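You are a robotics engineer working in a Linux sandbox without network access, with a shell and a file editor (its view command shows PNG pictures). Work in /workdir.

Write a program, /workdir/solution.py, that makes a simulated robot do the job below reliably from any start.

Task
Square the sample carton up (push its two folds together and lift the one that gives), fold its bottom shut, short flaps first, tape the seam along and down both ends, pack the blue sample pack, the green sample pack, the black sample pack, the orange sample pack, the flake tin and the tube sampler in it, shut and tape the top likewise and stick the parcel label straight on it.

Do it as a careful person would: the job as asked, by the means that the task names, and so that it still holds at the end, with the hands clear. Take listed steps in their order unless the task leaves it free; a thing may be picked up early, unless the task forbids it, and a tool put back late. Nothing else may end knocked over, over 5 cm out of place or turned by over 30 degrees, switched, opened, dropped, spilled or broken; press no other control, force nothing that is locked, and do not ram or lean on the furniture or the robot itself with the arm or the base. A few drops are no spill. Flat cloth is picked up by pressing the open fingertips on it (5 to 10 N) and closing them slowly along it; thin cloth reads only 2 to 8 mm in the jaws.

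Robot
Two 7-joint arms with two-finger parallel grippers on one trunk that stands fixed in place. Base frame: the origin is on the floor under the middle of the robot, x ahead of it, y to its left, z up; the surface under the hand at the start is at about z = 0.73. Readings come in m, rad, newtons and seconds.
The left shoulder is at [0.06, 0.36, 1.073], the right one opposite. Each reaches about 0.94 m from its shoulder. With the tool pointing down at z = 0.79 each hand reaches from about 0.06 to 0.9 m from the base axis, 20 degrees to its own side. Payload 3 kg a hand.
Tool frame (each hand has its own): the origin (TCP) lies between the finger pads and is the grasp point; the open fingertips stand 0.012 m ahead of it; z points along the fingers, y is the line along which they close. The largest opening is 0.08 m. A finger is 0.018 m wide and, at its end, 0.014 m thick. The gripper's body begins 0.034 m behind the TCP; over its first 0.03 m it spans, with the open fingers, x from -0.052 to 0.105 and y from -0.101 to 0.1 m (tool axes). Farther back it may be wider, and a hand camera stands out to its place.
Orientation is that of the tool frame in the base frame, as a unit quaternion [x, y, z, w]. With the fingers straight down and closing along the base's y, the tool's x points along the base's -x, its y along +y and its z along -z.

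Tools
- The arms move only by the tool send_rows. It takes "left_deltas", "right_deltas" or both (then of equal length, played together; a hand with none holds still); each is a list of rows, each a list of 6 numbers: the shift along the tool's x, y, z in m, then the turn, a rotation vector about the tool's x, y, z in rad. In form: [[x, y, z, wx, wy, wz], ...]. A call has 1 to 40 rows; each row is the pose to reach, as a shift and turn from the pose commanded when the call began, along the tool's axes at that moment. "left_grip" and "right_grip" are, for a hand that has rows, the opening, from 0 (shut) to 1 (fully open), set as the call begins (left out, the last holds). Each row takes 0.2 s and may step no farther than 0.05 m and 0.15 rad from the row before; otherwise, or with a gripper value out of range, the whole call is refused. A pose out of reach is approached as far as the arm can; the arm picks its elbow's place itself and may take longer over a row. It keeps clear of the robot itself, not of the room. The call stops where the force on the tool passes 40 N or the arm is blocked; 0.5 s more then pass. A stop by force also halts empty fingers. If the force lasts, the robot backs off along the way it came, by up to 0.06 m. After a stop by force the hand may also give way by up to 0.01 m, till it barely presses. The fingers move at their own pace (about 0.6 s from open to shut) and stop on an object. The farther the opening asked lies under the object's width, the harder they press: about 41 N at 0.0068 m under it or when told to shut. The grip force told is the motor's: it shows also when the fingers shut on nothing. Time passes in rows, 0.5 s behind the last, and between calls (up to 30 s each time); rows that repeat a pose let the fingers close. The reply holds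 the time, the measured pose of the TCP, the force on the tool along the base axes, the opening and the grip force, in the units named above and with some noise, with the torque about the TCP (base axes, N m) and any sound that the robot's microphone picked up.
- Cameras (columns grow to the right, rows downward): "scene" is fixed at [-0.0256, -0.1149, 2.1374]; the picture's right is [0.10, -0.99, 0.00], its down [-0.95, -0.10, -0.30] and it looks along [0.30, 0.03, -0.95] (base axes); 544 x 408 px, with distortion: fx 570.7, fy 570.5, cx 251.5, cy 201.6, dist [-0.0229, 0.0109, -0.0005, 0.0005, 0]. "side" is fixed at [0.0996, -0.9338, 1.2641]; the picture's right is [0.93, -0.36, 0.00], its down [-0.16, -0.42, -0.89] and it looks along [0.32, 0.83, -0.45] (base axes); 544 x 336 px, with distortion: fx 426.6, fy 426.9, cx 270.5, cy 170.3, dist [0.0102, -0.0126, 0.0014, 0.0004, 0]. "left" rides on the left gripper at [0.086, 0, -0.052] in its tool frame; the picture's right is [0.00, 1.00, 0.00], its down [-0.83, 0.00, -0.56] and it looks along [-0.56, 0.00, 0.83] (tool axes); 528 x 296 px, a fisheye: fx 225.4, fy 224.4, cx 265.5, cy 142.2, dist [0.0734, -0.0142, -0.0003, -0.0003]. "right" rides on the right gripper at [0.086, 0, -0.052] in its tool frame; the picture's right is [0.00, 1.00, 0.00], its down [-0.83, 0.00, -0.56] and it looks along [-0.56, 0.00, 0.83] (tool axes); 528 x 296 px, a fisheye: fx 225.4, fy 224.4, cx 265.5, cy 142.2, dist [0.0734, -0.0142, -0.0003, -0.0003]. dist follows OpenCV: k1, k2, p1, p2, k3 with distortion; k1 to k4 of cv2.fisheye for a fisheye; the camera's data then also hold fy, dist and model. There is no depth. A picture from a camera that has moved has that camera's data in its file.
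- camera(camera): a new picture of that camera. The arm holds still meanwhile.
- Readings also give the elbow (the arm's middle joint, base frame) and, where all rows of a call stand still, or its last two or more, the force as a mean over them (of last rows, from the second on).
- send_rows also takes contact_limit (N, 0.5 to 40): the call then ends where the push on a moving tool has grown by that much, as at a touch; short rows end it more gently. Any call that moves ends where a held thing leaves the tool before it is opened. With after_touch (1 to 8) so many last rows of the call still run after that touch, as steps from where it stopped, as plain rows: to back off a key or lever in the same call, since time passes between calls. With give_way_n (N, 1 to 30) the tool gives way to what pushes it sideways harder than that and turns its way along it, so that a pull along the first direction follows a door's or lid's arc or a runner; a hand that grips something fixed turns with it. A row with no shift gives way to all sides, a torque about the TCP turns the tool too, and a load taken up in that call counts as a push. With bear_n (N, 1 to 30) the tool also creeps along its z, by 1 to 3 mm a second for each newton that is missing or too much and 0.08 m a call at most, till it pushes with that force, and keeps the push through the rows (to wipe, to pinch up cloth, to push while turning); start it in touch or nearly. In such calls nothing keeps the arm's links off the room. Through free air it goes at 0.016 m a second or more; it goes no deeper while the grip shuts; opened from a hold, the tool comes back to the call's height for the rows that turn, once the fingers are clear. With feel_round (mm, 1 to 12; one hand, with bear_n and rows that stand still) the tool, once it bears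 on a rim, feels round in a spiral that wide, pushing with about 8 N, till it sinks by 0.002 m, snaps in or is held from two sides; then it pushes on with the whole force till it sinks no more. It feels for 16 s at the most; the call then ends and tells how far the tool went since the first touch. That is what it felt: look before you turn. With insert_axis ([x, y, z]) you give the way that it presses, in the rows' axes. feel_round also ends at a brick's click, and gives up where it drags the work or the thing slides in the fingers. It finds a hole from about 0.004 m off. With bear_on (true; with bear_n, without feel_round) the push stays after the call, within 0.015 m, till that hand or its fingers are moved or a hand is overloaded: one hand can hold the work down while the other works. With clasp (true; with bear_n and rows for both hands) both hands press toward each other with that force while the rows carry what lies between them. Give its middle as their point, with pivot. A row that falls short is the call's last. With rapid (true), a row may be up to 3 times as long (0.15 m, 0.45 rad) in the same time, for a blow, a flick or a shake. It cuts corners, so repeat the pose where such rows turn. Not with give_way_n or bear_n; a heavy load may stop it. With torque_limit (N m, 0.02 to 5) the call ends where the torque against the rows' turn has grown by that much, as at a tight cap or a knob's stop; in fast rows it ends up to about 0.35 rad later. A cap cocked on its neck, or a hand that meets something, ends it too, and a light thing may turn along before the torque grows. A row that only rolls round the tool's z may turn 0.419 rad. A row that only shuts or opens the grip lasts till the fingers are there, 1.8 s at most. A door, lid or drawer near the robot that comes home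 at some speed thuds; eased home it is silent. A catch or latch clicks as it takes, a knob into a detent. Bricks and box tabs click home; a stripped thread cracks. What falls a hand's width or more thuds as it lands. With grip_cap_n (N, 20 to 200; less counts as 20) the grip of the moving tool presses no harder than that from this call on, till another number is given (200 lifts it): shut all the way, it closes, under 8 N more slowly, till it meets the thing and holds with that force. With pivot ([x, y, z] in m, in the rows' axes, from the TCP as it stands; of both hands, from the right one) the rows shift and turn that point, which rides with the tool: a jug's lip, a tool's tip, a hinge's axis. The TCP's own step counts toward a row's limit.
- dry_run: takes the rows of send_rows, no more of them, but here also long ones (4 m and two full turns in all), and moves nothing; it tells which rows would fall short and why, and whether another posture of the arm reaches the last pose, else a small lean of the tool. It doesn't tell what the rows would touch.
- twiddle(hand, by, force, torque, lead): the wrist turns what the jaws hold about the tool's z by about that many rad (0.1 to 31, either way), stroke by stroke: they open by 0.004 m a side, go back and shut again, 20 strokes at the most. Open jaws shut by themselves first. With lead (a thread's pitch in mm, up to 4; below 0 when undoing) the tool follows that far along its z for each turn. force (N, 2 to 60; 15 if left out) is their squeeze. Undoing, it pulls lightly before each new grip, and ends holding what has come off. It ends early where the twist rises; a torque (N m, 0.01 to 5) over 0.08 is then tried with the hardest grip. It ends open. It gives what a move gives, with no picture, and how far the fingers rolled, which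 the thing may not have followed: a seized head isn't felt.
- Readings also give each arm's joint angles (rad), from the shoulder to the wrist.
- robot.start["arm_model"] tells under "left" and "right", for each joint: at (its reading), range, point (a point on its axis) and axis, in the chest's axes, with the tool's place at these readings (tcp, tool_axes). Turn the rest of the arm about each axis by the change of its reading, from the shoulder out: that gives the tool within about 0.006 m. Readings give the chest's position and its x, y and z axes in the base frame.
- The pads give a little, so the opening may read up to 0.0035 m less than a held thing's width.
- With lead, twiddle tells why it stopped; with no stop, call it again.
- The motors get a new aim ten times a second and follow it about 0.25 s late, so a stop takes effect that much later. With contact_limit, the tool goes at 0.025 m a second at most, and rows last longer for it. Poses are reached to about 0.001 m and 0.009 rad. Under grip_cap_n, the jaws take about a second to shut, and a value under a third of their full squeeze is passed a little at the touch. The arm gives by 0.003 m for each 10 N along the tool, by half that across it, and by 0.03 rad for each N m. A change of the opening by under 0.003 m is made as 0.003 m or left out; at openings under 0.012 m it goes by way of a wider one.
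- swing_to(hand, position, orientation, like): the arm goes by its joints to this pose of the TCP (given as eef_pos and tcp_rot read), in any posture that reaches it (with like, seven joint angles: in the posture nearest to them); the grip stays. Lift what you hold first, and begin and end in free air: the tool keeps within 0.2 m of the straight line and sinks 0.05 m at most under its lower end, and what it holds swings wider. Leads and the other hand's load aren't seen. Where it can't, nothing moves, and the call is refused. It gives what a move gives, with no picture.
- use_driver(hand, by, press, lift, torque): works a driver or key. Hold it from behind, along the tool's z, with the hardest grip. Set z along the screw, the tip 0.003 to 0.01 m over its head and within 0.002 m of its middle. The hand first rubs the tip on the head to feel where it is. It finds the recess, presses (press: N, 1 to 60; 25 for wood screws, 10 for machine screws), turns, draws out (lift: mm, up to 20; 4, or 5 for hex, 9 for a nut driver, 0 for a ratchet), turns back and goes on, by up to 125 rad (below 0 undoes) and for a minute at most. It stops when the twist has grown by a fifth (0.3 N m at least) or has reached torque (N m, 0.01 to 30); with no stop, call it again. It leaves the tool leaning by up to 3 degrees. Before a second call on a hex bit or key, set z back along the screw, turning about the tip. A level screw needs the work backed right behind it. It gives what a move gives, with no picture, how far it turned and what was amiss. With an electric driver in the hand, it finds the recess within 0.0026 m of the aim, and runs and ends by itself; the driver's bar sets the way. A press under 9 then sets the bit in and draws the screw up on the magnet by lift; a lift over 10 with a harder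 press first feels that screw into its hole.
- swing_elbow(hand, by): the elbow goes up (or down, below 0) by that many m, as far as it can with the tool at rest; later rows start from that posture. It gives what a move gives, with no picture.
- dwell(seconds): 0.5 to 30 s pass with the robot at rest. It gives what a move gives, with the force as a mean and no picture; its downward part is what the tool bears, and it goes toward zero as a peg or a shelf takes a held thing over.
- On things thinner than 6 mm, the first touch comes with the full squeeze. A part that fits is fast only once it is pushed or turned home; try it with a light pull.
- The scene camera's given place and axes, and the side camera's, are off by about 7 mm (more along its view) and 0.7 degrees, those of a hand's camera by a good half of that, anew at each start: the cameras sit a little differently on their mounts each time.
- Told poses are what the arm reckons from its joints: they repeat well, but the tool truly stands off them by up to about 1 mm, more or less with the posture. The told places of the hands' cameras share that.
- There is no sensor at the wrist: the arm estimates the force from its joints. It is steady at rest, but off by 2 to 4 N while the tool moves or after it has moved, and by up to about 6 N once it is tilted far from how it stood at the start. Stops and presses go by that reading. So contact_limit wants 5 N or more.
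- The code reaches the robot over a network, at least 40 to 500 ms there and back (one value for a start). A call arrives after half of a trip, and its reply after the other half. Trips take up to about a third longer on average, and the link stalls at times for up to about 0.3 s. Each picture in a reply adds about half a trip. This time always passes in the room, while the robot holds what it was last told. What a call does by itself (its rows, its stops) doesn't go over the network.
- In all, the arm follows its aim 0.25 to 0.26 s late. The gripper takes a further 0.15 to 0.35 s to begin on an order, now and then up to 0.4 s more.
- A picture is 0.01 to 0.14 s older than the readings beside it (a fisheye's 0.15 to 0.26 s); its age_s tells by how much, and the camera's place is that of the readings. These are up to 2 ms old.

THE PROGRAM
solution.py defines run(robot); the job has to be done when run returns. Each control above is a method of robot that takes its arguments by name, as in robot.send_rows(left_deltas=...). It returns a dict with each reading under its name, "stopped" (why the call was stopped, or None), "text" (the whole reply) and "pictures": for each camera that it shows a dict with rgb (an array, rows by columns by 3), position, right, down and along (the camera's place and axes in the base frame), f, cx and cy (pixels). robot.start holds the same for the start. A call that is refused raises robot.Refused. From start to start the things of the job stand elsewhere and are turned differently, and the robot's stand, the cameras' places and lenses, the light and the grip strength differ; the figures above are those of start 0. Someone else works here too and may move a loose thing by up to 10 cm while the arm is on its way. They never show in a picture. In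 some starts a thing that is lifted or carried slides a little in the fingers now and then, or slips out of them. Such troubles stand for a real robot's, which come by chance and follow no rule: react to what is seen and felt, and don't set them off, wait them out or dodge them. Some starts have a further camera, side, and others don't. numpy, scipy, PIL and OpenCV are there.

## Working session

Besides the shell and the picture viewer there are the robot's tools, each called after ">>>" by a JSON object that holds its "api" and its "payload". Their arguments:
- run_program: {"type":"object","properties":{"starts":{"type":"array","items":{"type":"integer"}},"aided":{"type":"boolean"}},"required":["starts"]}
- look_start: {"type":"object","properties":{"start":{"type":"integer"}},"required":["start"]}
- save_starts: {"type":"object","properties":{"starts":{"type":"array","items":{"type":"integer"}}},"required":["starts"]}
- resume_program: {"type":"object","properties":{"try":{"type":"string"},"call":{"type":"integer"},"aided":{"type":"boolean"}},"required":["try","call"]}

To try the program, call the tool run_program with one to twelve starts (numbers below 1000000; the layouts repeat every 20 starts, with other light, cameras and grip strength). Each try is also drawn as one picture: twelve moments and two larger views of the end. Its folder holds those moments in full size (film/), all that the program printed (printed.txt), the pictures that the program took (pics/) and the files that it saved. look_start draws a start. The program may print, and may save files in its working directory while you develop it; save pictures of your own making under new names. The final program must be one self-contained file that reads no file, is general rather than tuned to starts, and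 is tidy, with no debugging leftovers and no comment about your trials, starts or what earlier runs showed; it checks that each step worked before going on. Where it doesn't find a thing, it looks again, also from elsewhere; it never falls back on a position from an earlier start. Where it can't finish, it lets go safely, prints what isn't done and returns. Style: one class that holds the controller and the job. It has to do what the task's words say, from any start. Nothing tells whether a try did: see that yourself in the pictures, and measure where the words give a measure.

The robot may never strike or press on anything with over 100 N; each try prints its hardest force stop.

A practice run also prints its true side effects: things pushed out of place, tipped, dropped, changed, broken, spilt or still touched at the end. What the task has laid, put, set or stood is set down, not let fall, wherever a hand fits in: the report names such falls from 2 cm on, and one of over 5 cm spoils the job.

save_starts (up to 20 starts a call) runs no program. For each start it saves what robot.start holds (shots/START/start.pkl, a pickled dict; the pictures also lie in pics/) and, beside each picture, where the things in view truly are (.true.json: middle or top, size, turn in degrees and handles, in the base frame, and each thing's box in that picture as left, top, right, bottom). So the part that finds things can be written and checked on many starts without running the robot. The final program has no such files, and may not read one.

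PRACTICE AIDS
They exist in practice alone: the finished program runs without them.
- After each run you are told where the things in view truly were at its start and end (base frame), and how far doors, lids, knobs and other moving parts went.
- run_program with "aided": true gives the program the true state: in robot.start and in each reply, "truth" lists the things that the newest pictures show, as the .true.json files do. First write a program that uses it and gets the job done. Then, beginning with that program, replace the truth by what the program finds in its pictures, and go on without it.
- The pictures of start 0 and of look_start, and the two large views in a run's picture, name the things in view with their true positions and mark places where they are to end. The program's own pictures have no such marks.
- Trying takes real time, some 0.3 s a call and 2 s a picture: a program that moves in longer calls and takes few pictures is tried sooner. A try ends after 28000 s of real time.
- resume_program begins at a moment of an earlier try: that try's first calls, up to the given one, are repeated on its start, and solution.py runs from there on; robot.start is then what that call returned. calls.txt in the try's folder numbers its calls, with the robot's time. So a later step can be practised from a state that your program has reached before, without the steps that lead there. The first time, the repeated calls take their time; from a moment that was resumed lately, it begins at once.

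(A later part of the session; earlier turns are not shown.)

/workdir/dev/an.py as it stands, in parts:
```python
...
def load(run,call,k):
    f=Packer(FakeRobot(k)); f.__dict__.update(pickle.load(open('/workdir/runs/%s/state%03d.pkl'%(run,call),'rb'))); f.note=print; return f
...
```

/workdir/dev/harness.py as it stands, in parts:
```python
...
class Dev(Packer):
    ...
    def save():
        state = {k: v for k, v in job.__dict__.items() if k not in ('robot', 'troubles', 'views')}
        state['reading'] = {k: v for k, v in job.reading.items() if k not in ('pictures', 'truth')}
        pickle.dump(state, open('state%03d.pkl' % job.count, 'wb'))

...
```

```bash
cd /workdir; cat dev/sim.py; cat dev/build.py; cat dev/ed.py; cat dev/sum.sh dev/lv.sh; ls dev; ls | head -30
```

```text
# offline kinematic stand-in: python3 dev/sim.py [-v] [-s a-b] layout...   (layouts >= 100 are random)
import sys,pickle,os,time
os.environ['OMP_NUM_THREADS']=os.environ['OPENBLAS_NUM_THREADS']='1'
exec(compile(''.join(open('/workdir/src/'+f).read() for f in sorted(os.listdir('/workdir/src')) if f.endswith('.py')),'src','exec'))
np.set_printoptions(precision=3,suppress=True,linewidth=220)
NAMES=['g0','g1','g2']+['h%d'%i for i in range(len(HAND_BALLS)-3)]+['a%d'%i for i in range(len(ARM_BALLS))]+['upper','elbow']
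L=pickle.load(open('/workdir/dev/L.pkl','rb'))
def layout(k):
    if k<100: return L[k%20]['carton'].copy(),{n:v.copy() for n,v in L[k%20]['places'].items()}
    r=np.random.default_rng(k); u=r.uniform
    x,y=u(0.38,0.65),u(-0.05,0.12); b=vec(x+u(-0.01,0.01),y+u(0.245,0.265),u(-4,4))
    grip=vec(max(x+u(-0.09,0.02),0.305),y+u(-0.39,-0.355),0); gy=u(-10,10); disc=grip+spin(Z,gy)@(DISC-GRIP)
    c=vec(x+u(-0.02,0.04),y,-90+u(-13,15),2)
    if k%10==4: c=vec(x+0.08,y-0.12,-180+u(-5,5),2)
    return c,dict(board=b,gun=vec(*disc[:2],gy),label=vec(x+u(0,0.05),min(y+u(-0.535,-0.505),grip[1]-0.13),u(-7,5)),leaflet=vec(b[0]+u(0.21,0.245),y+u(-0.05,0.11),u(-10,12)))
class Refused(Exception): pass
class Bot:
    Refused=Refused
    def __init__(s,k): s.start=pickle.load(open(f'/workdir/shots/{k%20}/start.pkl','rb'))
class Sim(Packer):
    verbose=False
    def setup(s,k):
        s.true_carton,s.true=layout(k); s.q={h:s.joints(h) for h in HANDS}; s.cmd={h:s.pose(h) for h in HANDS}; s.worst={}; s.events=[]; s.secs=0
        b=s.true['board']; R=spin(Z,wrap(b[2],180))
        s.true_goods={n[0]:np.r_[(vec(*b[:2],0)+R@(dx,dy,0))[:2],yaw+wrap(b[2],180),TABLE+BOARD[2]] for n,(dx,dy,yaw) in zip(GOODS,((-0.131,-0.052,90),(-0.043,-0.052,90),(0.045,-0.052,90),(0.133,-0.052,90),(-0.08,0.07,0),(0.07,0.07,0)))}
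    def where(s):
        f,n=sys._getframe(1),[]
        while f and f.f_code.co_name not in('attempt','main'):
            if f.f_code.co_name not in('move','shift','<listcomp>','call','check','where','note','rank','<lambda>','<dictcomp>','set'): n.append(f.f_code.co_name)
            f=f.f_back
        return '<'.join(n[:3])
    def note(s,*it):
        if it[0]=='rank' and it[2][0]<0.25: s.events.append('rank %.2f %s'%(it[2][0],s.where()))
        if it[0]=='places': s.events.append('place %s %d min %.1f@%d'%(it[2][0][:2],it[2][1],it[3].min(),it[3].argmin()))
        if it[0]=='TROUBLE': s.events.append('TROUBLE %s'%it[2])
        if s.verbose: print('    ',*it)
    def check(s):
        b={h:s.balls(h,s.q[h][None])[0] for h in HANDS}
        g=np.linalg.norm(b['left'][:,None]-b['right'][None],axis=2)-s.radii('right')-s.radii('left')[:,None]; i,j=np.unravel_index(g.argmin(),g.shape)
        found=[('arms',g.min(),NAMES[i]+'-'+NAMES[j])]
        for h in HANDS:
            lo,hi=s.arms[h]['range'].T; sl=np.minimum(s.q[h]-lo,hi-s.q[h]); found.append(('joint',sl.min()/10,h[0]+str(sl.argmin()+1)))
            things=s.things
            for n,bl in things.items():
                s.things={n:bl}; g=s.clearance(b[h])-s.radii(h); s.things=things
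                if n=='table' or (n=='gun' and h=='right' and 'gun' in s.where()): g=g[6:]*0+1 if n=='gun' else np.r_[1,1,1,g[3:]]
                found.append(('thing',g.min(),h[0]+NAMES[g.argmin()]+'-'+n))
        for kind,v,t in found:
            if v<s.worst.get(kind,(9,))[0]: s.worst[kind]=(v,t,s.where())
    def set(s,h,q):
        s.q[h]=q; at,R,_,_=s.forward(h,q[None])
        s.reading.update({h+'_joint angles':q,h+'_eef_pos':at[0],h+'_tcp_rot':Rotation.from_matrix(R[0]).as_quat()})
    def ik(s,h,p,a,q):
        lo,hi=s.arms[h]['range'].T
        for _ in range(25):
            at,R,pts,lines=s.forward(h,q[None]); e=np.r_[p-at[0],0.3*rotvec(a@R[0].T)]
            if np.linalg.norm(e)<2e-4: break
            J=np.c_[np.cross(lines[0],at[0]-pts[0]),0.3*lines[0]].T
            for _ in range(2):
                d=J.T@np.linalg.solve(J@J.T+1e-4*np.eye(6),e); J[:,(q+d<lo)|(q+d>hi)]*=1e-3
            q=np.clip(q+d*min(1,0.3/abs(d).max()),lo,hi)
        return q,np.linalg.norm(e)
    def call(s,control,**a):
        text,stopped='',None
        if control in('send_rows','dry_run'):
            hands=[h for h in HANDS if h+'_deltas' in a]; base=dict(s.cmd); q=dict(s.q)
            for i in range(len(a[hands[0]+'_deltas'])):
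                for h in hands:
                    d=np.array(a[h+'_deltas'][i]); goal=(base[h][0]+base[h][1]@d[:3],base[h][1]@Rotation.from_rotvec(d[3:]).as_matrix())
                    q[h],e=s.ik(h,*goal,q[h])
                    if control=='send_rows': s.set(h,q[h]); s.cmd[h]=goal
                    if e>0.003:
                        text='out of reach, fall short'
                        if control=='send_rows': s.cmd[h]=s.pose(h); s.events.append('short %s %.3f %s'%(h,e,s.where()))
                if control=='send_rows':
                    s.secs+=0.2
                    if i%2==0 or i==len(a[hands[0]+'_deltas'])-1: s.check()
                if text: break
            if control=='dry_run': return dict(text=text)
            for h in hands:
                if h+'_grip' in a:
                    w=a[h+'_grip']*0.08; s.reading[h+'_opening']=w or (0.022 if 'gun' in s.where() else 0.003); s.reading[h+'_grip_force']=5
            if 'contact_limit' in a and 'feel_roller' in s.where():
                stopped='the force on the tool changed'; h='right'; s.set(h,s.ik(h,s.cmd[h][0]+Z*0.022,s.cmd[h][1],s.q[h])[0]); s.cmd[h]=s.pose(h)
            s.sounds+='rip snap'
        elif control=='swing_to':
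            h=a['hand']; s.set(h,s.ik(h,vec(*a['position']),Rotation.from_quat(a['orientation']).as_matrix(),vec(*a['like']))[0]); s.cmd[h]=s.pose(h); s.check(); s.events.append('swing '+h[0]); s.secs+=3
        elif control=='swing_elbow':
            h=a['hand']; p,R=s.pose(h); s.set(h,s.solve(h,p[None],R[None],s.q[h][None],True)[0][0]); s.check()
        if s.verbose: print('  ',control,s.where(),*[s.pose(h)[0] for h in HANDS],text)
        return dict(text=text,stopped=stopped)
    def picture(s,hand): return dict(name=hand)
    def find_flat_carton(s,*a): return s.true_carton
    def fit(s,views,measure,shape,start,*a,**k): return start.copy(),1
    def seek(s,views,measure,shape,start,*a,**k): return start.copy()
    def find_board(s,*a): return s.true['board']
    def find_leaflet(s,*a): return s.true['leaflet']
    def find_gun(s,*a): return s.places.get('gun',s.true['gun']).copy()
    def find_label(s,views,around,reach,height=FEEDER,yaw=0):
        return s.carton[:3].copy() if height!=FEEDER else None if reach<0.05 else s.true['label']
    def find_goods(s,views,item,*a): return s.true_goods[item[0]].copy()
    def values_at(s,views,measure,points): return np.zeros(points.shape[:-1]),None
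    def sees_tape(s): return 'turn_over' not in s.where()
    def back_off(s): raise SystemExit
def main(k,first,last):
    s=Sim(Bot(k)); s.setup(k); out=[]; t0=time.process_time()
    for i,step in enumerate(s.steps()):
        if i>last: break
        s.worst,s.events=({},[]); s.verbose=VERBOSE and i>=first
        try: ok=s.attempt(*step)
        except SystemExit: ok=False
        bad=['%s %.0f %s %s'%(kind,v*1000,t,w) for kind,(v,t,w) in s.worst.items() if v<LIMIT[kind]]
        ev=[e for e in dict.fromkeys(s.events) if SHOW or not e.startswith(('swing','place'))]
        if i>=first and (bad or ev): out.append('  %d: %s'%(i,'; '.join(ev+bad)))
        if i>=first-1: pickle.dump({a:b for a,b in s.__dict__.items() if a not in('robot','troubles')},open('/tmp/sim_%d_%d.pkl'%(k,i),'wb'))
        if not ok: break
    return '## %d %s cpu %.0f station %s\n'%(k,'ok' if ok else 'FAILED %d'%i,time.process_time()-t0,s.station)+''.join(o+'\n' for o in out)
def state(k,i):
    s=Sim(Bot(k)); s.__dict__.update(pickle.load(open('/tmp/sim_%d_%d.pkl'%(k,i),'rb'))); return s
def detail(f,plan):
    tr={}
    for h,way in plan.items():
        room,post,t=f.rate(h,[way]); q=post; o=[]; tr[h]=t[:,0]; lo,hi=f.arms[h]['range'].T
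        for (p,a) in way:
            q,sl=f.solve(h,p[None],a[None],q,False); b=f.balls(h,q)[0]; g=f.clearance(b)-f.radii(h)
            o.append('%.2fq%d/%s:%.0f'%(sl[0],np.minimum(q[0]-lo,hi-q[0]).argmin()+1,NAMES[g.argmin()],g.min()*1000))
        print('  ',h,round(room[0],2),' '.join(o))
    if len(tr)==2:
        o=[]
        for l,r in zip(tr['left'],tr['right']):
            g=np.linalg.norm(l[:,None]-r[None],axis=2)-f.radii('right')-f.radii('left')[:,None]; a,b=np.unravel_index(g.argmin(),g.shape); o.append('%s-%s:%.0f'%(NAMES[a],NAMES[b],g.min()*1000))
        print('   ',*o)
LIMIT=dict(arms=0.005,thing=-0.002,joint=0.003); VERBOSE=SHOW=False
if __name__=='__main__' and sys.argv[0].endswith('sim.py'):
    a=sys.argv[1:]; first,last=0,99
    VERBOSE='-v' in a; SHOW='-p' in a; a=[x for x in a if x not in('-v','-p')]
    if a[0]=='-s': first,last=map(int,a[1].split('-')); a=a[2:]
    ks=[k for x in a for k in range(int(x.split('-')[0]),int(x.split('-')[-1])+1)]
    from multiprocessing import Pool
    with Pool(2) as p:
        for r in p.imap(partial(main,first=first,last=last),ks): print(r,end='',flush=True)
#!/usr/bin/env python3
# build.py [-r TRY CALL] step step ...   (no steps: final program)
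import sys,os,base64,py_compile
a=sys.argv[1:]; state=None
if a and a[0]=='-r':
    state=base64.b64encode(open('/workdir/runs/%s/state%03d.pkl'%(a[1],int(a[2])),'rb').read()).decode(); a=a[3:]
a=['job;'+'\n'+open(x[1:]).read() if x[0]=='@' else x for x in a]
src=''.join(open('/workdir/src/'+f).read() for f in sorted(os.listdir('/workdir/src')) if f.endswith('.py'))
src+=open('/workdir/dev/harness.py').read()+'\n\nMAXFAIL = '+os.environ.get('MF','3')+'\nSTEPS = %r\nSTATE = %r\n'%([s if '(' in s or s.startswith('job') else s+'()' for s in a],state)
open('/workdir/solution.py','w').write(src); py_compile.compile('/workdir/solution.py',doraise=True)
def sub(f,a,b,n=1):
    f='/workdir/src/'+f; s=open(f).read(); assert s.count(a)>=1,(f,a); open(f,'w').write(s.replace(a,b) if n==0 else s.replace(a,b,n))
def cut(f,a,b,new):
    f='/workdir/src/'+f; s=open(f).read(); i=s.index(a); j=s.index(b,i+1) if b else len(s); open(f,'w').write(s[:i]+new+s[j:])
#!/bin/bash
n=${1:-$(ls /workdir/runs | tail -1 | cut -d_ -f1)}
for d in /workdir/runs/${n}_*; do echo "## $(basename $d) $(grep '^==== end' $d/log.txt | tail -1 | cut -c9-70) $(stat -c %y $d/log.txt | cut -c12-16)"; grep "TROUBLE\|NOT WORKED\|FAILED\|REFUSED" $d/log.txt | grep -v "^FAILED SystemExit" | sed 's/ (the readings.*//; s/; the commanded.*//' | cut -c1-150; done
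#!/bin/bash
# lv.sh RUN [from-pattern] [n lines] [cut]
grep -v "picture<\|elbow" /workdir/runs/$1/log.txt | sed -e "s/ o0\.0[0-9]*//g" -e 's/  */ /g' -e 's/\[ /[/g' -e 's/ \]/]/g' | awk -v p="${2:-====}" 'f||$0~p{f=1;print}' | head -${3:-60} | cut -c1-${4:-220}
L.pkl
an.py
an1.py
an10.py
an11.py
an12.py
an13.py
an2.py
an3.py
an4.py
an5.py
an6.py
an7.py
an8.py
an9.py
base.py
bk.py
bk0.py
build.py
cal.py
cam.py
e1.py
e10.py
e11.py
e12.py
e13.py
e14.py
e15.py
e16.py
e17.py
e18.py
e19.py
e2.py
e20.py
e21.py
e22.py
e23.py
e24.py
e25.py
e26.py
e27.py
e28.py
e29.py
e3.py
e30.py
e31.py
e32.py
e4.py
e5.py
e6.py
e7.py
e8.py
e9.py
ed.py
fake.py
h1.py
h2.py
harness.py
kin.py
lay.py
lay2.py
layouts.py
lg.sh
lv.sh
m1.py
mk.sh
mont.py
off.py
pl.py
shot.py
sim.py
src_068
src_073
src_076
st.py
st1.py
st2.py
st3.py
st4.py
st5.py
st6.py
st7.py
sum.sh
sv.py
x1.py
x2.py
x3.py
x4.py
__pycache__
dev
pics
runs
shots
solution.py
src
start0
v
```

```bash
cd /workdir; cat dev/harness.py; ls runs | tail -15; dev/sum.sh 076; python3 - <<'E'
import pickle,numpy as np
np.set_printoptions(precision=3,suppress=True,linewidth=200)
L=pickle.load(open('dev/L.pkl','rb'))
for k in range(20):
    print(k,L[k]['carton'],*[f"{n[0]} {v}" for n,v in L[k]['places'].items()])
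E
```

```text
import base64, os, sys, pickle, time, traceback
np.set_printoptions(precision=4, suppress=True, linewidth=220)


class Dev(Packer):
    count = 0
    tries = 2

    def attempt(self, name, step, worked):
        def checked():
            ok = worked()
            if not ok:
                self.note('NOT WORKED', name); Dev.misses = getattr(Dev, 'misses', 0) + 1
                if Dev.misses > MAXFAIL: raise SystemExit('too many misses')
            return ok
        return Packer.attempt(self, name, step, checked)

    def back_off(self):
        Dev.fails = getattr(Dev, 'fails', 0) + 1
        if Dev.fails > MAXFAIL: raise SystemExit('too many troubles')
        Packer.back_off(self)

    split = 0

    def move(self, plan, grip=None, step=0.045, turn=0.14, rest=0, **options):
        if not self.split or options or step > 0.0085:
            return Packer.move(self, plan, grip, step, turn, rest, **options)
        rows = filled({hand: [self.aim[hand], *way] + [way[-1]] * rest for hand, way in plan.items()}, step, turn)
        for first in range(0, len(rows[next(iter(plan))]), self.split):
            Packer.move(self, portion(rows, first, first + self.split), grip, step * 1.01, turn * 1.01)

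    def note(self, *items):
        with open('log.txt', 'a') as f:
            print(*[round(float(i), 3) if isinstance(i, (float, np.floating)) else i for i in items], file=f)

    def call(self, control, **a):
        before = {h: (self.joints(h), self.aim[h]) for h in HANDS}
        try:
            reply = Packer.call(self, control, **a)
        except self.robot.Refused as e:
            self.note('   REFUSED', control, e)
            raise
        self.count += 1
        if control == 'send_rows' and not reply['stopped']:
            for h in HANDS:
                if len(a.get(h + '_deltas', [])) > 3: pickle.dump((h, *before[h], a[h + '_deltas'], self.joints(h)), open('ik.pkl', 'ab'))
        f, names = sys._getframe(1), []
        while f and f.f_code.co_name not in ('run', 'attempt') and len(names) < 3:
            if f.f_code.co_name not in ('move', 'shift', '<listcomp>'): names.append(f.f_code.co_name)
            f = f.f_back
        odd = [l for l in reply.get('text', '').split('\n') if l and not l.startswith(('t:', 'left_', 'right_', 'chest', 'taken', 'right joints', 'left joints', 'truth', 'stops so far'))]
        hands = [h for h in HANDS if h + '_deltas' in a or a.get('hand') == h or abs(self.force(h)).max() > 8]
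        self.note('#%d %.0fs %s %s' % (self.count, self.reading['t'], '<'.join(names), a.get('camera', '')),
                  *['%s p%s F%s o%.4f' % (h[0], self.pose(h)[0].round(4), self.force(h).round(1), self.opening(h)) for h in hands], ' / '.join(odd)[:260])
        if control == 'camera':
            self.shots = getattr(self, 'shots', []) + [dict(n=self.count, name=a['camera'], pic=reply['pictures'][a['camera']], opening={h: self.opening(h) for h in HANDS},
                                                            truth=reply.get('truth'), mount=dict(self.mount), hue=dict(self.table_hue))]
            pickle.dump(self.shots[-1], open('shot%03d.pkl' % self.count, 'wb')); self.shots = []
        T = {t['name']: t for t in reply.get('truth') or []}
        old = getattr(self, 'ang', None); old = old if isinstance(old, dict) else {}
        ang = {''.join(w[0].upper() if w in ('bottom', 'top') else w[0] for w in n.split()[2:4]): round(t['now']) for n, t in sorted(T.items()) if 'now' in t and 'carton' in n}
        if 'sample carton' in T: ang['c'] = '%s,%s,%s' % (T['sample carton']['centre'], T['sample carton']['yaw'], T['sample carton']['tilt'])
        if 'sample carton inside' in T: ang['in'] = T['sample carton inside']['top']
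        for n, t in T.items():
            if 'gun' in n and self.held.get('right') == 'gun' and control == 'camera': ang['gun'] = '%s,%s,%s,inhand%s' % (t['centre'], t['yaw'], t['tilt'], ((vec(*t['handles'][0]) - self.pose('right')[0]) @ self.pose('right')[1]).round(4))
        for t in reply.get('truth') or []:
            if t['name'] in ('sample pack', 'flake tin', 'tube sampler') and self.goods and (names[:1] == ['squeeze'] or names[:1] == ['bear']):
                rim, al, ac = self.carton_axes(); d = vec(*t['centre']) - rim
                if np.hypot(*d[:2]) < 0.14: ang['%s%d%+d' % (t['name'][-4:], round((d[2] + 0.086) / 0.023), np.sign(d @ al))] = '%.3f,%.3f,%.3f,y%.0f,t%d' % (d @ al, d @ ac, t['centre'][2], wrap(t['yaw'] - self.carton[2], 180), t['tilt'])
            if t['name'] == 'parcel label' and t['centre'][1] > -0.45: ang['label'] = '%s,%s,%s' % (t['centre'], t['yaw'], t['tilt'])
        new = {k: v for k, v in ang.items() if old.get(k) != v and k != 'bw'}
        if new: self.note('      T', *['%s=%s' % (k, str(v).replace(' ', '')) for k, v in new.items()])
        self.ang = {**old, **ang}
        return reply


def run(robot):
    job = Dev(robot) if STATE is None else Dev.__new__(Dev)
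    if STATE is not None:
        job.__dict__.update(pickle.loads(base64.b64decode(STATE)))
        job.robot = robot
        d = job.__dict__
        if 'standing' in d:
            d['carton'] = d['former'] = np.r_[d.pop('standing'), d['rim_height']]; d.pop('radii', None)
        if abs(robot.start['t'] - job.reading['t']) > 3:
            job.reading.update(robot.start); job.aim = {h: job.pose(h) for h in HANDS}
        job.troubles = (RuntimeError, robot.Refused)
        for k, v in dict(goods={}, held={}, untaped=set(LEGS), sounds='', views=None).items(): d.setdefault(k, v)
    def save():
        state = {k: v for k, v in job.__dict__.items() if k not in ('robot', 'troubles', 'views')}
        state['reading'] = {k: v for k, v in job.reading.items() if k not in ('pictures', 'truth')}
        pickle.dump(state, open('state%03d.pkl' % job.count, 'wb'))

    todo = []
    for name in STEPS:
        if name[0].isdigit():
            a, _, b = name.rstrip('()').partition('-'); todo += list(range(int(a), int(b or a) + 1))
        else: todo.append(name)
    for name in todo:
        t0 = time.process_time(); ok = True
        title = '%d %s' % (name, job.steps()[name][0]) if isinstance(name, int) else name[:40].replace('\n', ' ')
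        job.note('==== ' + title)
        try:
            if isinstance(name, int): ok = job.attempt(*job.steps()[name])
            else: exec(name if name.startswith('job') else 'job.' + name, dict(globals(), job=job))
        except BaseException:
            e = sys.exc_info(); print('CRASH', repr(e[1]), [(f.name, f.lineno) for f in traceback.extract_tb(e[2])][1:]); job.note('FAILED', repr(e[1])); ok = False
        save()
        job.note('==== end', title, ok, 'call', job.count, 'cpu', time.process_time() - t0)
        if not ok: print('FAILED', title, 'call', job.count); break
    else: print('done: call', job.count, 't=%.0f' % job.reading['t'])
076_start11
076_start14
076_start16
076_start17
076_start19
076_start2
076_start4
076_start5
076_start7
076_start8
077_start10
077_start17
077_start19
077_start2
077_start4
## 076_start1  2 standing it up False call 67 cpu 30.375 03:37
TROUBLE standing it up the carton has been moved
NOT WORKED standing it up
TROUBLE standing it up the carton has been moved
NOT WORKED standing it up
TROUBLE standing it up the carton has been moved
## 076_start10  19 pressing the label down straight True call 483 cpu 0.659 04:05
TROUBLE squaring the carton up stopped in row 34 (right hand): the force on the tool passed its limit at 53 N
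NOT WORKED squaring the carton up
TROUBLE squaring the carton up the carton was not under the hand
NOT WORKED squaring the carton up
## 076_start11  6 taping the bottom False call 118 cpu 2.123 03:40
TROUBLE taping the bottom stopped in row 10 (right hand): the force on the tool passed its limit at 40 N
NOT WORKED taping the bottom
TROUBLE taping the bottom stopped in row 11 (right hand): the force on the tool passed its limit at 40 N
NOT WORKED taping the bottom
TROUBLE taping the bottom stopped in row 10 (right hand): the force on the tool passed its limit at 40 N
## 076_start14  6 taping the bottom False call 119 cpu 3.483 03:39
TROUBLE taping the bottom stopped in row 10 (right hand): the force on the tool passed its limit at 40 N
NOT WORKED taping the bottom
TROUBLE taping the bottom stopped in row 10 (right hand): the force on the tool passed its limit at 40 N
NOT WORKED taping the bottom
TROUBLE taping the bottom stopped in row 10 (right hand): the force on the tool passed its limit at 40 N
## 076_start16  3 spreading the long bottom flaps False call 57 cpu 0.803 03:36
TROUBLE standing it up a pose was out of reach
TROUBLE spreading the long bottom flaps it is out of reach
NOT WORKED spreading the long bottom flaps
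TROUBLE spreading the long bottom flaps it is out of reach
## 076_start17  1 squaring the carton up False call 65 cpu 9.437 03:35
TROUBLE squaring the carton up stopped in row 20 (right hand): the force on the tool passed its limit at 44 N
NOT WORKED squaring the carton up
TROUBLE squaring the carton up something lies beside a fold
NOT WORKED squaring the carton up
TROUBLE squaring the carton up stopped in row 19 (right hand): the force on the tool passed its limit at 44 N
## 076_start19  1 squaring the carton up False call 38 cpu 3.391 03:33
TROUBLE squaring the carton up stopped in row 9 (left hand): the force on the tool passed its limit at 40 N
NOT WORKED squaring the carton up
TROUBLE squaring the carton up there is no room
NOT WORKED squaring the carton up
TROUBLE squaring the carton up there is no room
## 076_start2  4 folding the short bottom flaps False call 93 cpu 4.239 03:38
   REFUSED swing_to it found no way there; nothing moved
TROUBLE folding the short bottom flaps a pose was out of reach
NOT WORKED folding the short bottom flaps
   REFUSED swing_to it found no way there; nothing moved
   REFUSED swing_to it found no way there; nothing moved
TROUBLE folding the short bottom flaps a pose was out of reach
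NOT WORKED folding the short bottom flaps
   REFUSED swing_to it found no way there; nothing moved
   REFUSED swing_to it found no way there; nothing moved
TROUBLE folding the short bottom flaps a pose was out of reach
## 076_start4  7 turning the carton over False call 232 cpu 2.904 03:49
TROUBLE squaring the carton up stopped in row 18 (right hand): the force on the tool passed its limit at 41 N
NOT WORKED squaring the carton up
TROUBLE squaring the carton up stopped in row 18 (right hand): the force on the tool passed its limit at 44 N
NOT WORKED squaring the carton up
TROUBLE turning the carton over a pose was out of reach
## 076_start5  6 taping the bottom False call 191 cpu 2.876 03:45
TROUBLE squaring the carton up there is no room at the folds
NOT WORKED squaring the carton up
TROUBLE taping the bottom stopped in row 15 (left hand): the force on the tool passed its limit at 40 N
NOT WORKED taping the bottom
TROUBLE taping the bottom stopped in row 15 (right hand): the force on the tool passed its limit at 60 N
## 076_start7  10 packing the blue sample pack False call 216 cpu 3.528 03:47
TROUBLE packing the blue sample pack it is out of reach
NOT WORKED packing the blue sample pack
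TROUBLE packing the blue sample pack it is out of reach
NOT WORKED packing the blue sample pack
TROUBLE packing the blue sample pack it is out of reach
## 076_start8  6 taping the bottom False call 103 cpu 1.46 03:39
TROUBLE taping the bottom a pose was out of reach
NOT WORKED taping the bottom
TROUBLE taping the bottom a pose was out of reach
NOT WORKED taping the bottom
TROUBLE taping the bottom a pose was out of reach
0 [  0.381   0.001 -91.      2.   ] b [ 0.384  0.244 -1.   ] g [ 0.398 -0.35   3.   ] l [ 0.415 -0.515  0.   ] l [ 0.618 -0.046  8.   ]
1 [  0.453   0.005 -92.976   2.   ] b [ 0.433  0.26  -0.105] g [ 0.486 -0.327  6.165] l [ 0.393 -0.508 -7.607] l [ 0.629  0.067 -1.713]
2 [  0.38    0.002 -90.096   2.001] b [0.394 0.255 2.294] g [ 0.424 -0.327  5.617] l [ 0.447 -0.511 -2.885] l [ 0.621  0.106 -9.319]
3 [  0.492   0.034 -91.      2.   ] b [ 0.479  0.31  -3.   ] g [ 0.532 -0.295  2.   ] l [ 0.496 -0.466  3.   ] l [ 0.709 -0.016  0.   ]
4 [   0.517   -0.123 -182.06     2.   ] b [0.435 0.253 2.912] g [ 0.453 -0.309  2.393] l [ 0.438 -0.506 -3.322] l [ 0.683  0.064 -3.082]
5 [  0.396  -0.049 -84.22    2.   ] b [0.378 0.21  1.472] g [ 0.432 -0.398  3.153] l [ 0.428 -0.562  1.826] l [ 0.602 -0.027  3.238]
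6 [  0.462  -0.043 -86.      2.   ] b [0.482 0.212 0.   ] g [ 0.547 -0.4   -8.   ] l [ 0.519 -0.57   1.   ] l [ 0.712 -0.093  0.   ]
7 [  0.49    0.109 -92.023   2.   ] b [0.442 0.348 0.027] g [ 0.477 -0.238  0.07 ] l [ 0.507 -0.405 -2.933] l [ 0.655  0.001 -2.156]
8 [  0.393  -0.005 -78.1     2.001] b [ 0.382  0.271 -1.019] g [ 0.399 -0.336 -8.704] l [ 0.432 -0.509 -2.074] l [ 0.633 -0.018 12.12 ]
9 [  0.627   0.044 -90.43    2.   ] b [0.648 0.303 1.38 ] g [ 0.713 -0.286 -5.651] l [ 0.656 -0.459 -3.999] l [ 0.87   0.103 -9.139]
10 [  0.5     0.091 -89.282   2.   ] b [0.487 0.346 3.326] g [ 0.502 -0.248 -3.182] l [ 0.546 -0.417 -0.355] l [0.725 0.133 7.334]
11 [  0.438   0.096 -82.87    2.001] b [0.43  0.353 3.982] g [ 0.519 -0.231 10.127] l [ 0.446 -0.405 -6.317] l [0.671 0.159 0.619]
12 [   0.507    0.053 -103.       2.   ] b [ 0.476  0.313 -1.   ] g [ 0.494 -0.286 -6.   ] l [ 0.501 -0.457 -4.   ] l [0.706 0.003 0.   ]
13 [  0.479   0.118 -85.      2.   ] b [ 0.5    0.372 -2.   ] g [ 0.518 -0.256  1.   ] l [ 0.492 -0.42   0.   ] l [ 0.707  0.051 -2.   ]
14 [  0.425   0.047 -90.043   2.001] b [0.434 0.296 2.008] g [ 0.524 -0.281  6.119] l [ 0.45  -0.448  1.021] l [ 0.678  0.038 -5.281]
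15 [  0.494   0.11  -89.      2.   ] b [ 0.495  0.356 -2.   ] g [ 0.542 -0.232 -4.   ] l [ 0.49  -0.411 -1.   ] l [0.725 0.06  0.   ]
16 [  0.539   0.044 -83.336   2.   ] b [  0.529   0.306 176.862] g [ 0.629 -0.281  5.458] l [ 0.547 -0.458 -4.508] l [ 0.759  0.088 11.268]
17 [  0.61    0.046 -71.123   2.   ] b [0.638 0.311 2.152] g [ 0.734 -0.277  0.549] l [ 0.677 -0.462 -1.455] l [ 0.852  0.158 -3.787]
18 [  0.58   0.1  -90.     2.  ] b [0.593 0.355 5.   ] g [ 0.636 -0.241  3.   ] l [ 0.602 -0.413  5.   ] l [0.823 0.05  0.   ]
19 [  0.524   0.112 -86.903   2.   ] b [0.498 0.369 1.655] g [ 0.498 -0.247 -0.732] l [ 0.513 -0.408  0.27 ] l [0.721 0.08  3.046]
```

```bash
cd /workdir; ls shots/9 shots/9/pics; python3 - <<'E'
from PIL import Image
import glob
ims=[Image.open(glob.glob(f'shots/{k}/pics/*scene.png')[0]).convert('RGB') for k in (9,0,11,4)]
w,h=ims[0].size
m=Image.new('RGB',(2*w,2*h))
for i,im in enumerate(ims): m.paste(im,((i%2)*w,(i//2)*h))
m.save('v/lay4.png')
E
```

```text
shots/9:
pics
start.pkl

shots/9/pics:
000_left.json
000_left.png
000_left.true.json
000_right.json
000_right.png
000_right.true.json
000_scene.json
000_scene.png
000_scene.true.json
000_side.json
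000_side.png
000_side.true.json
```

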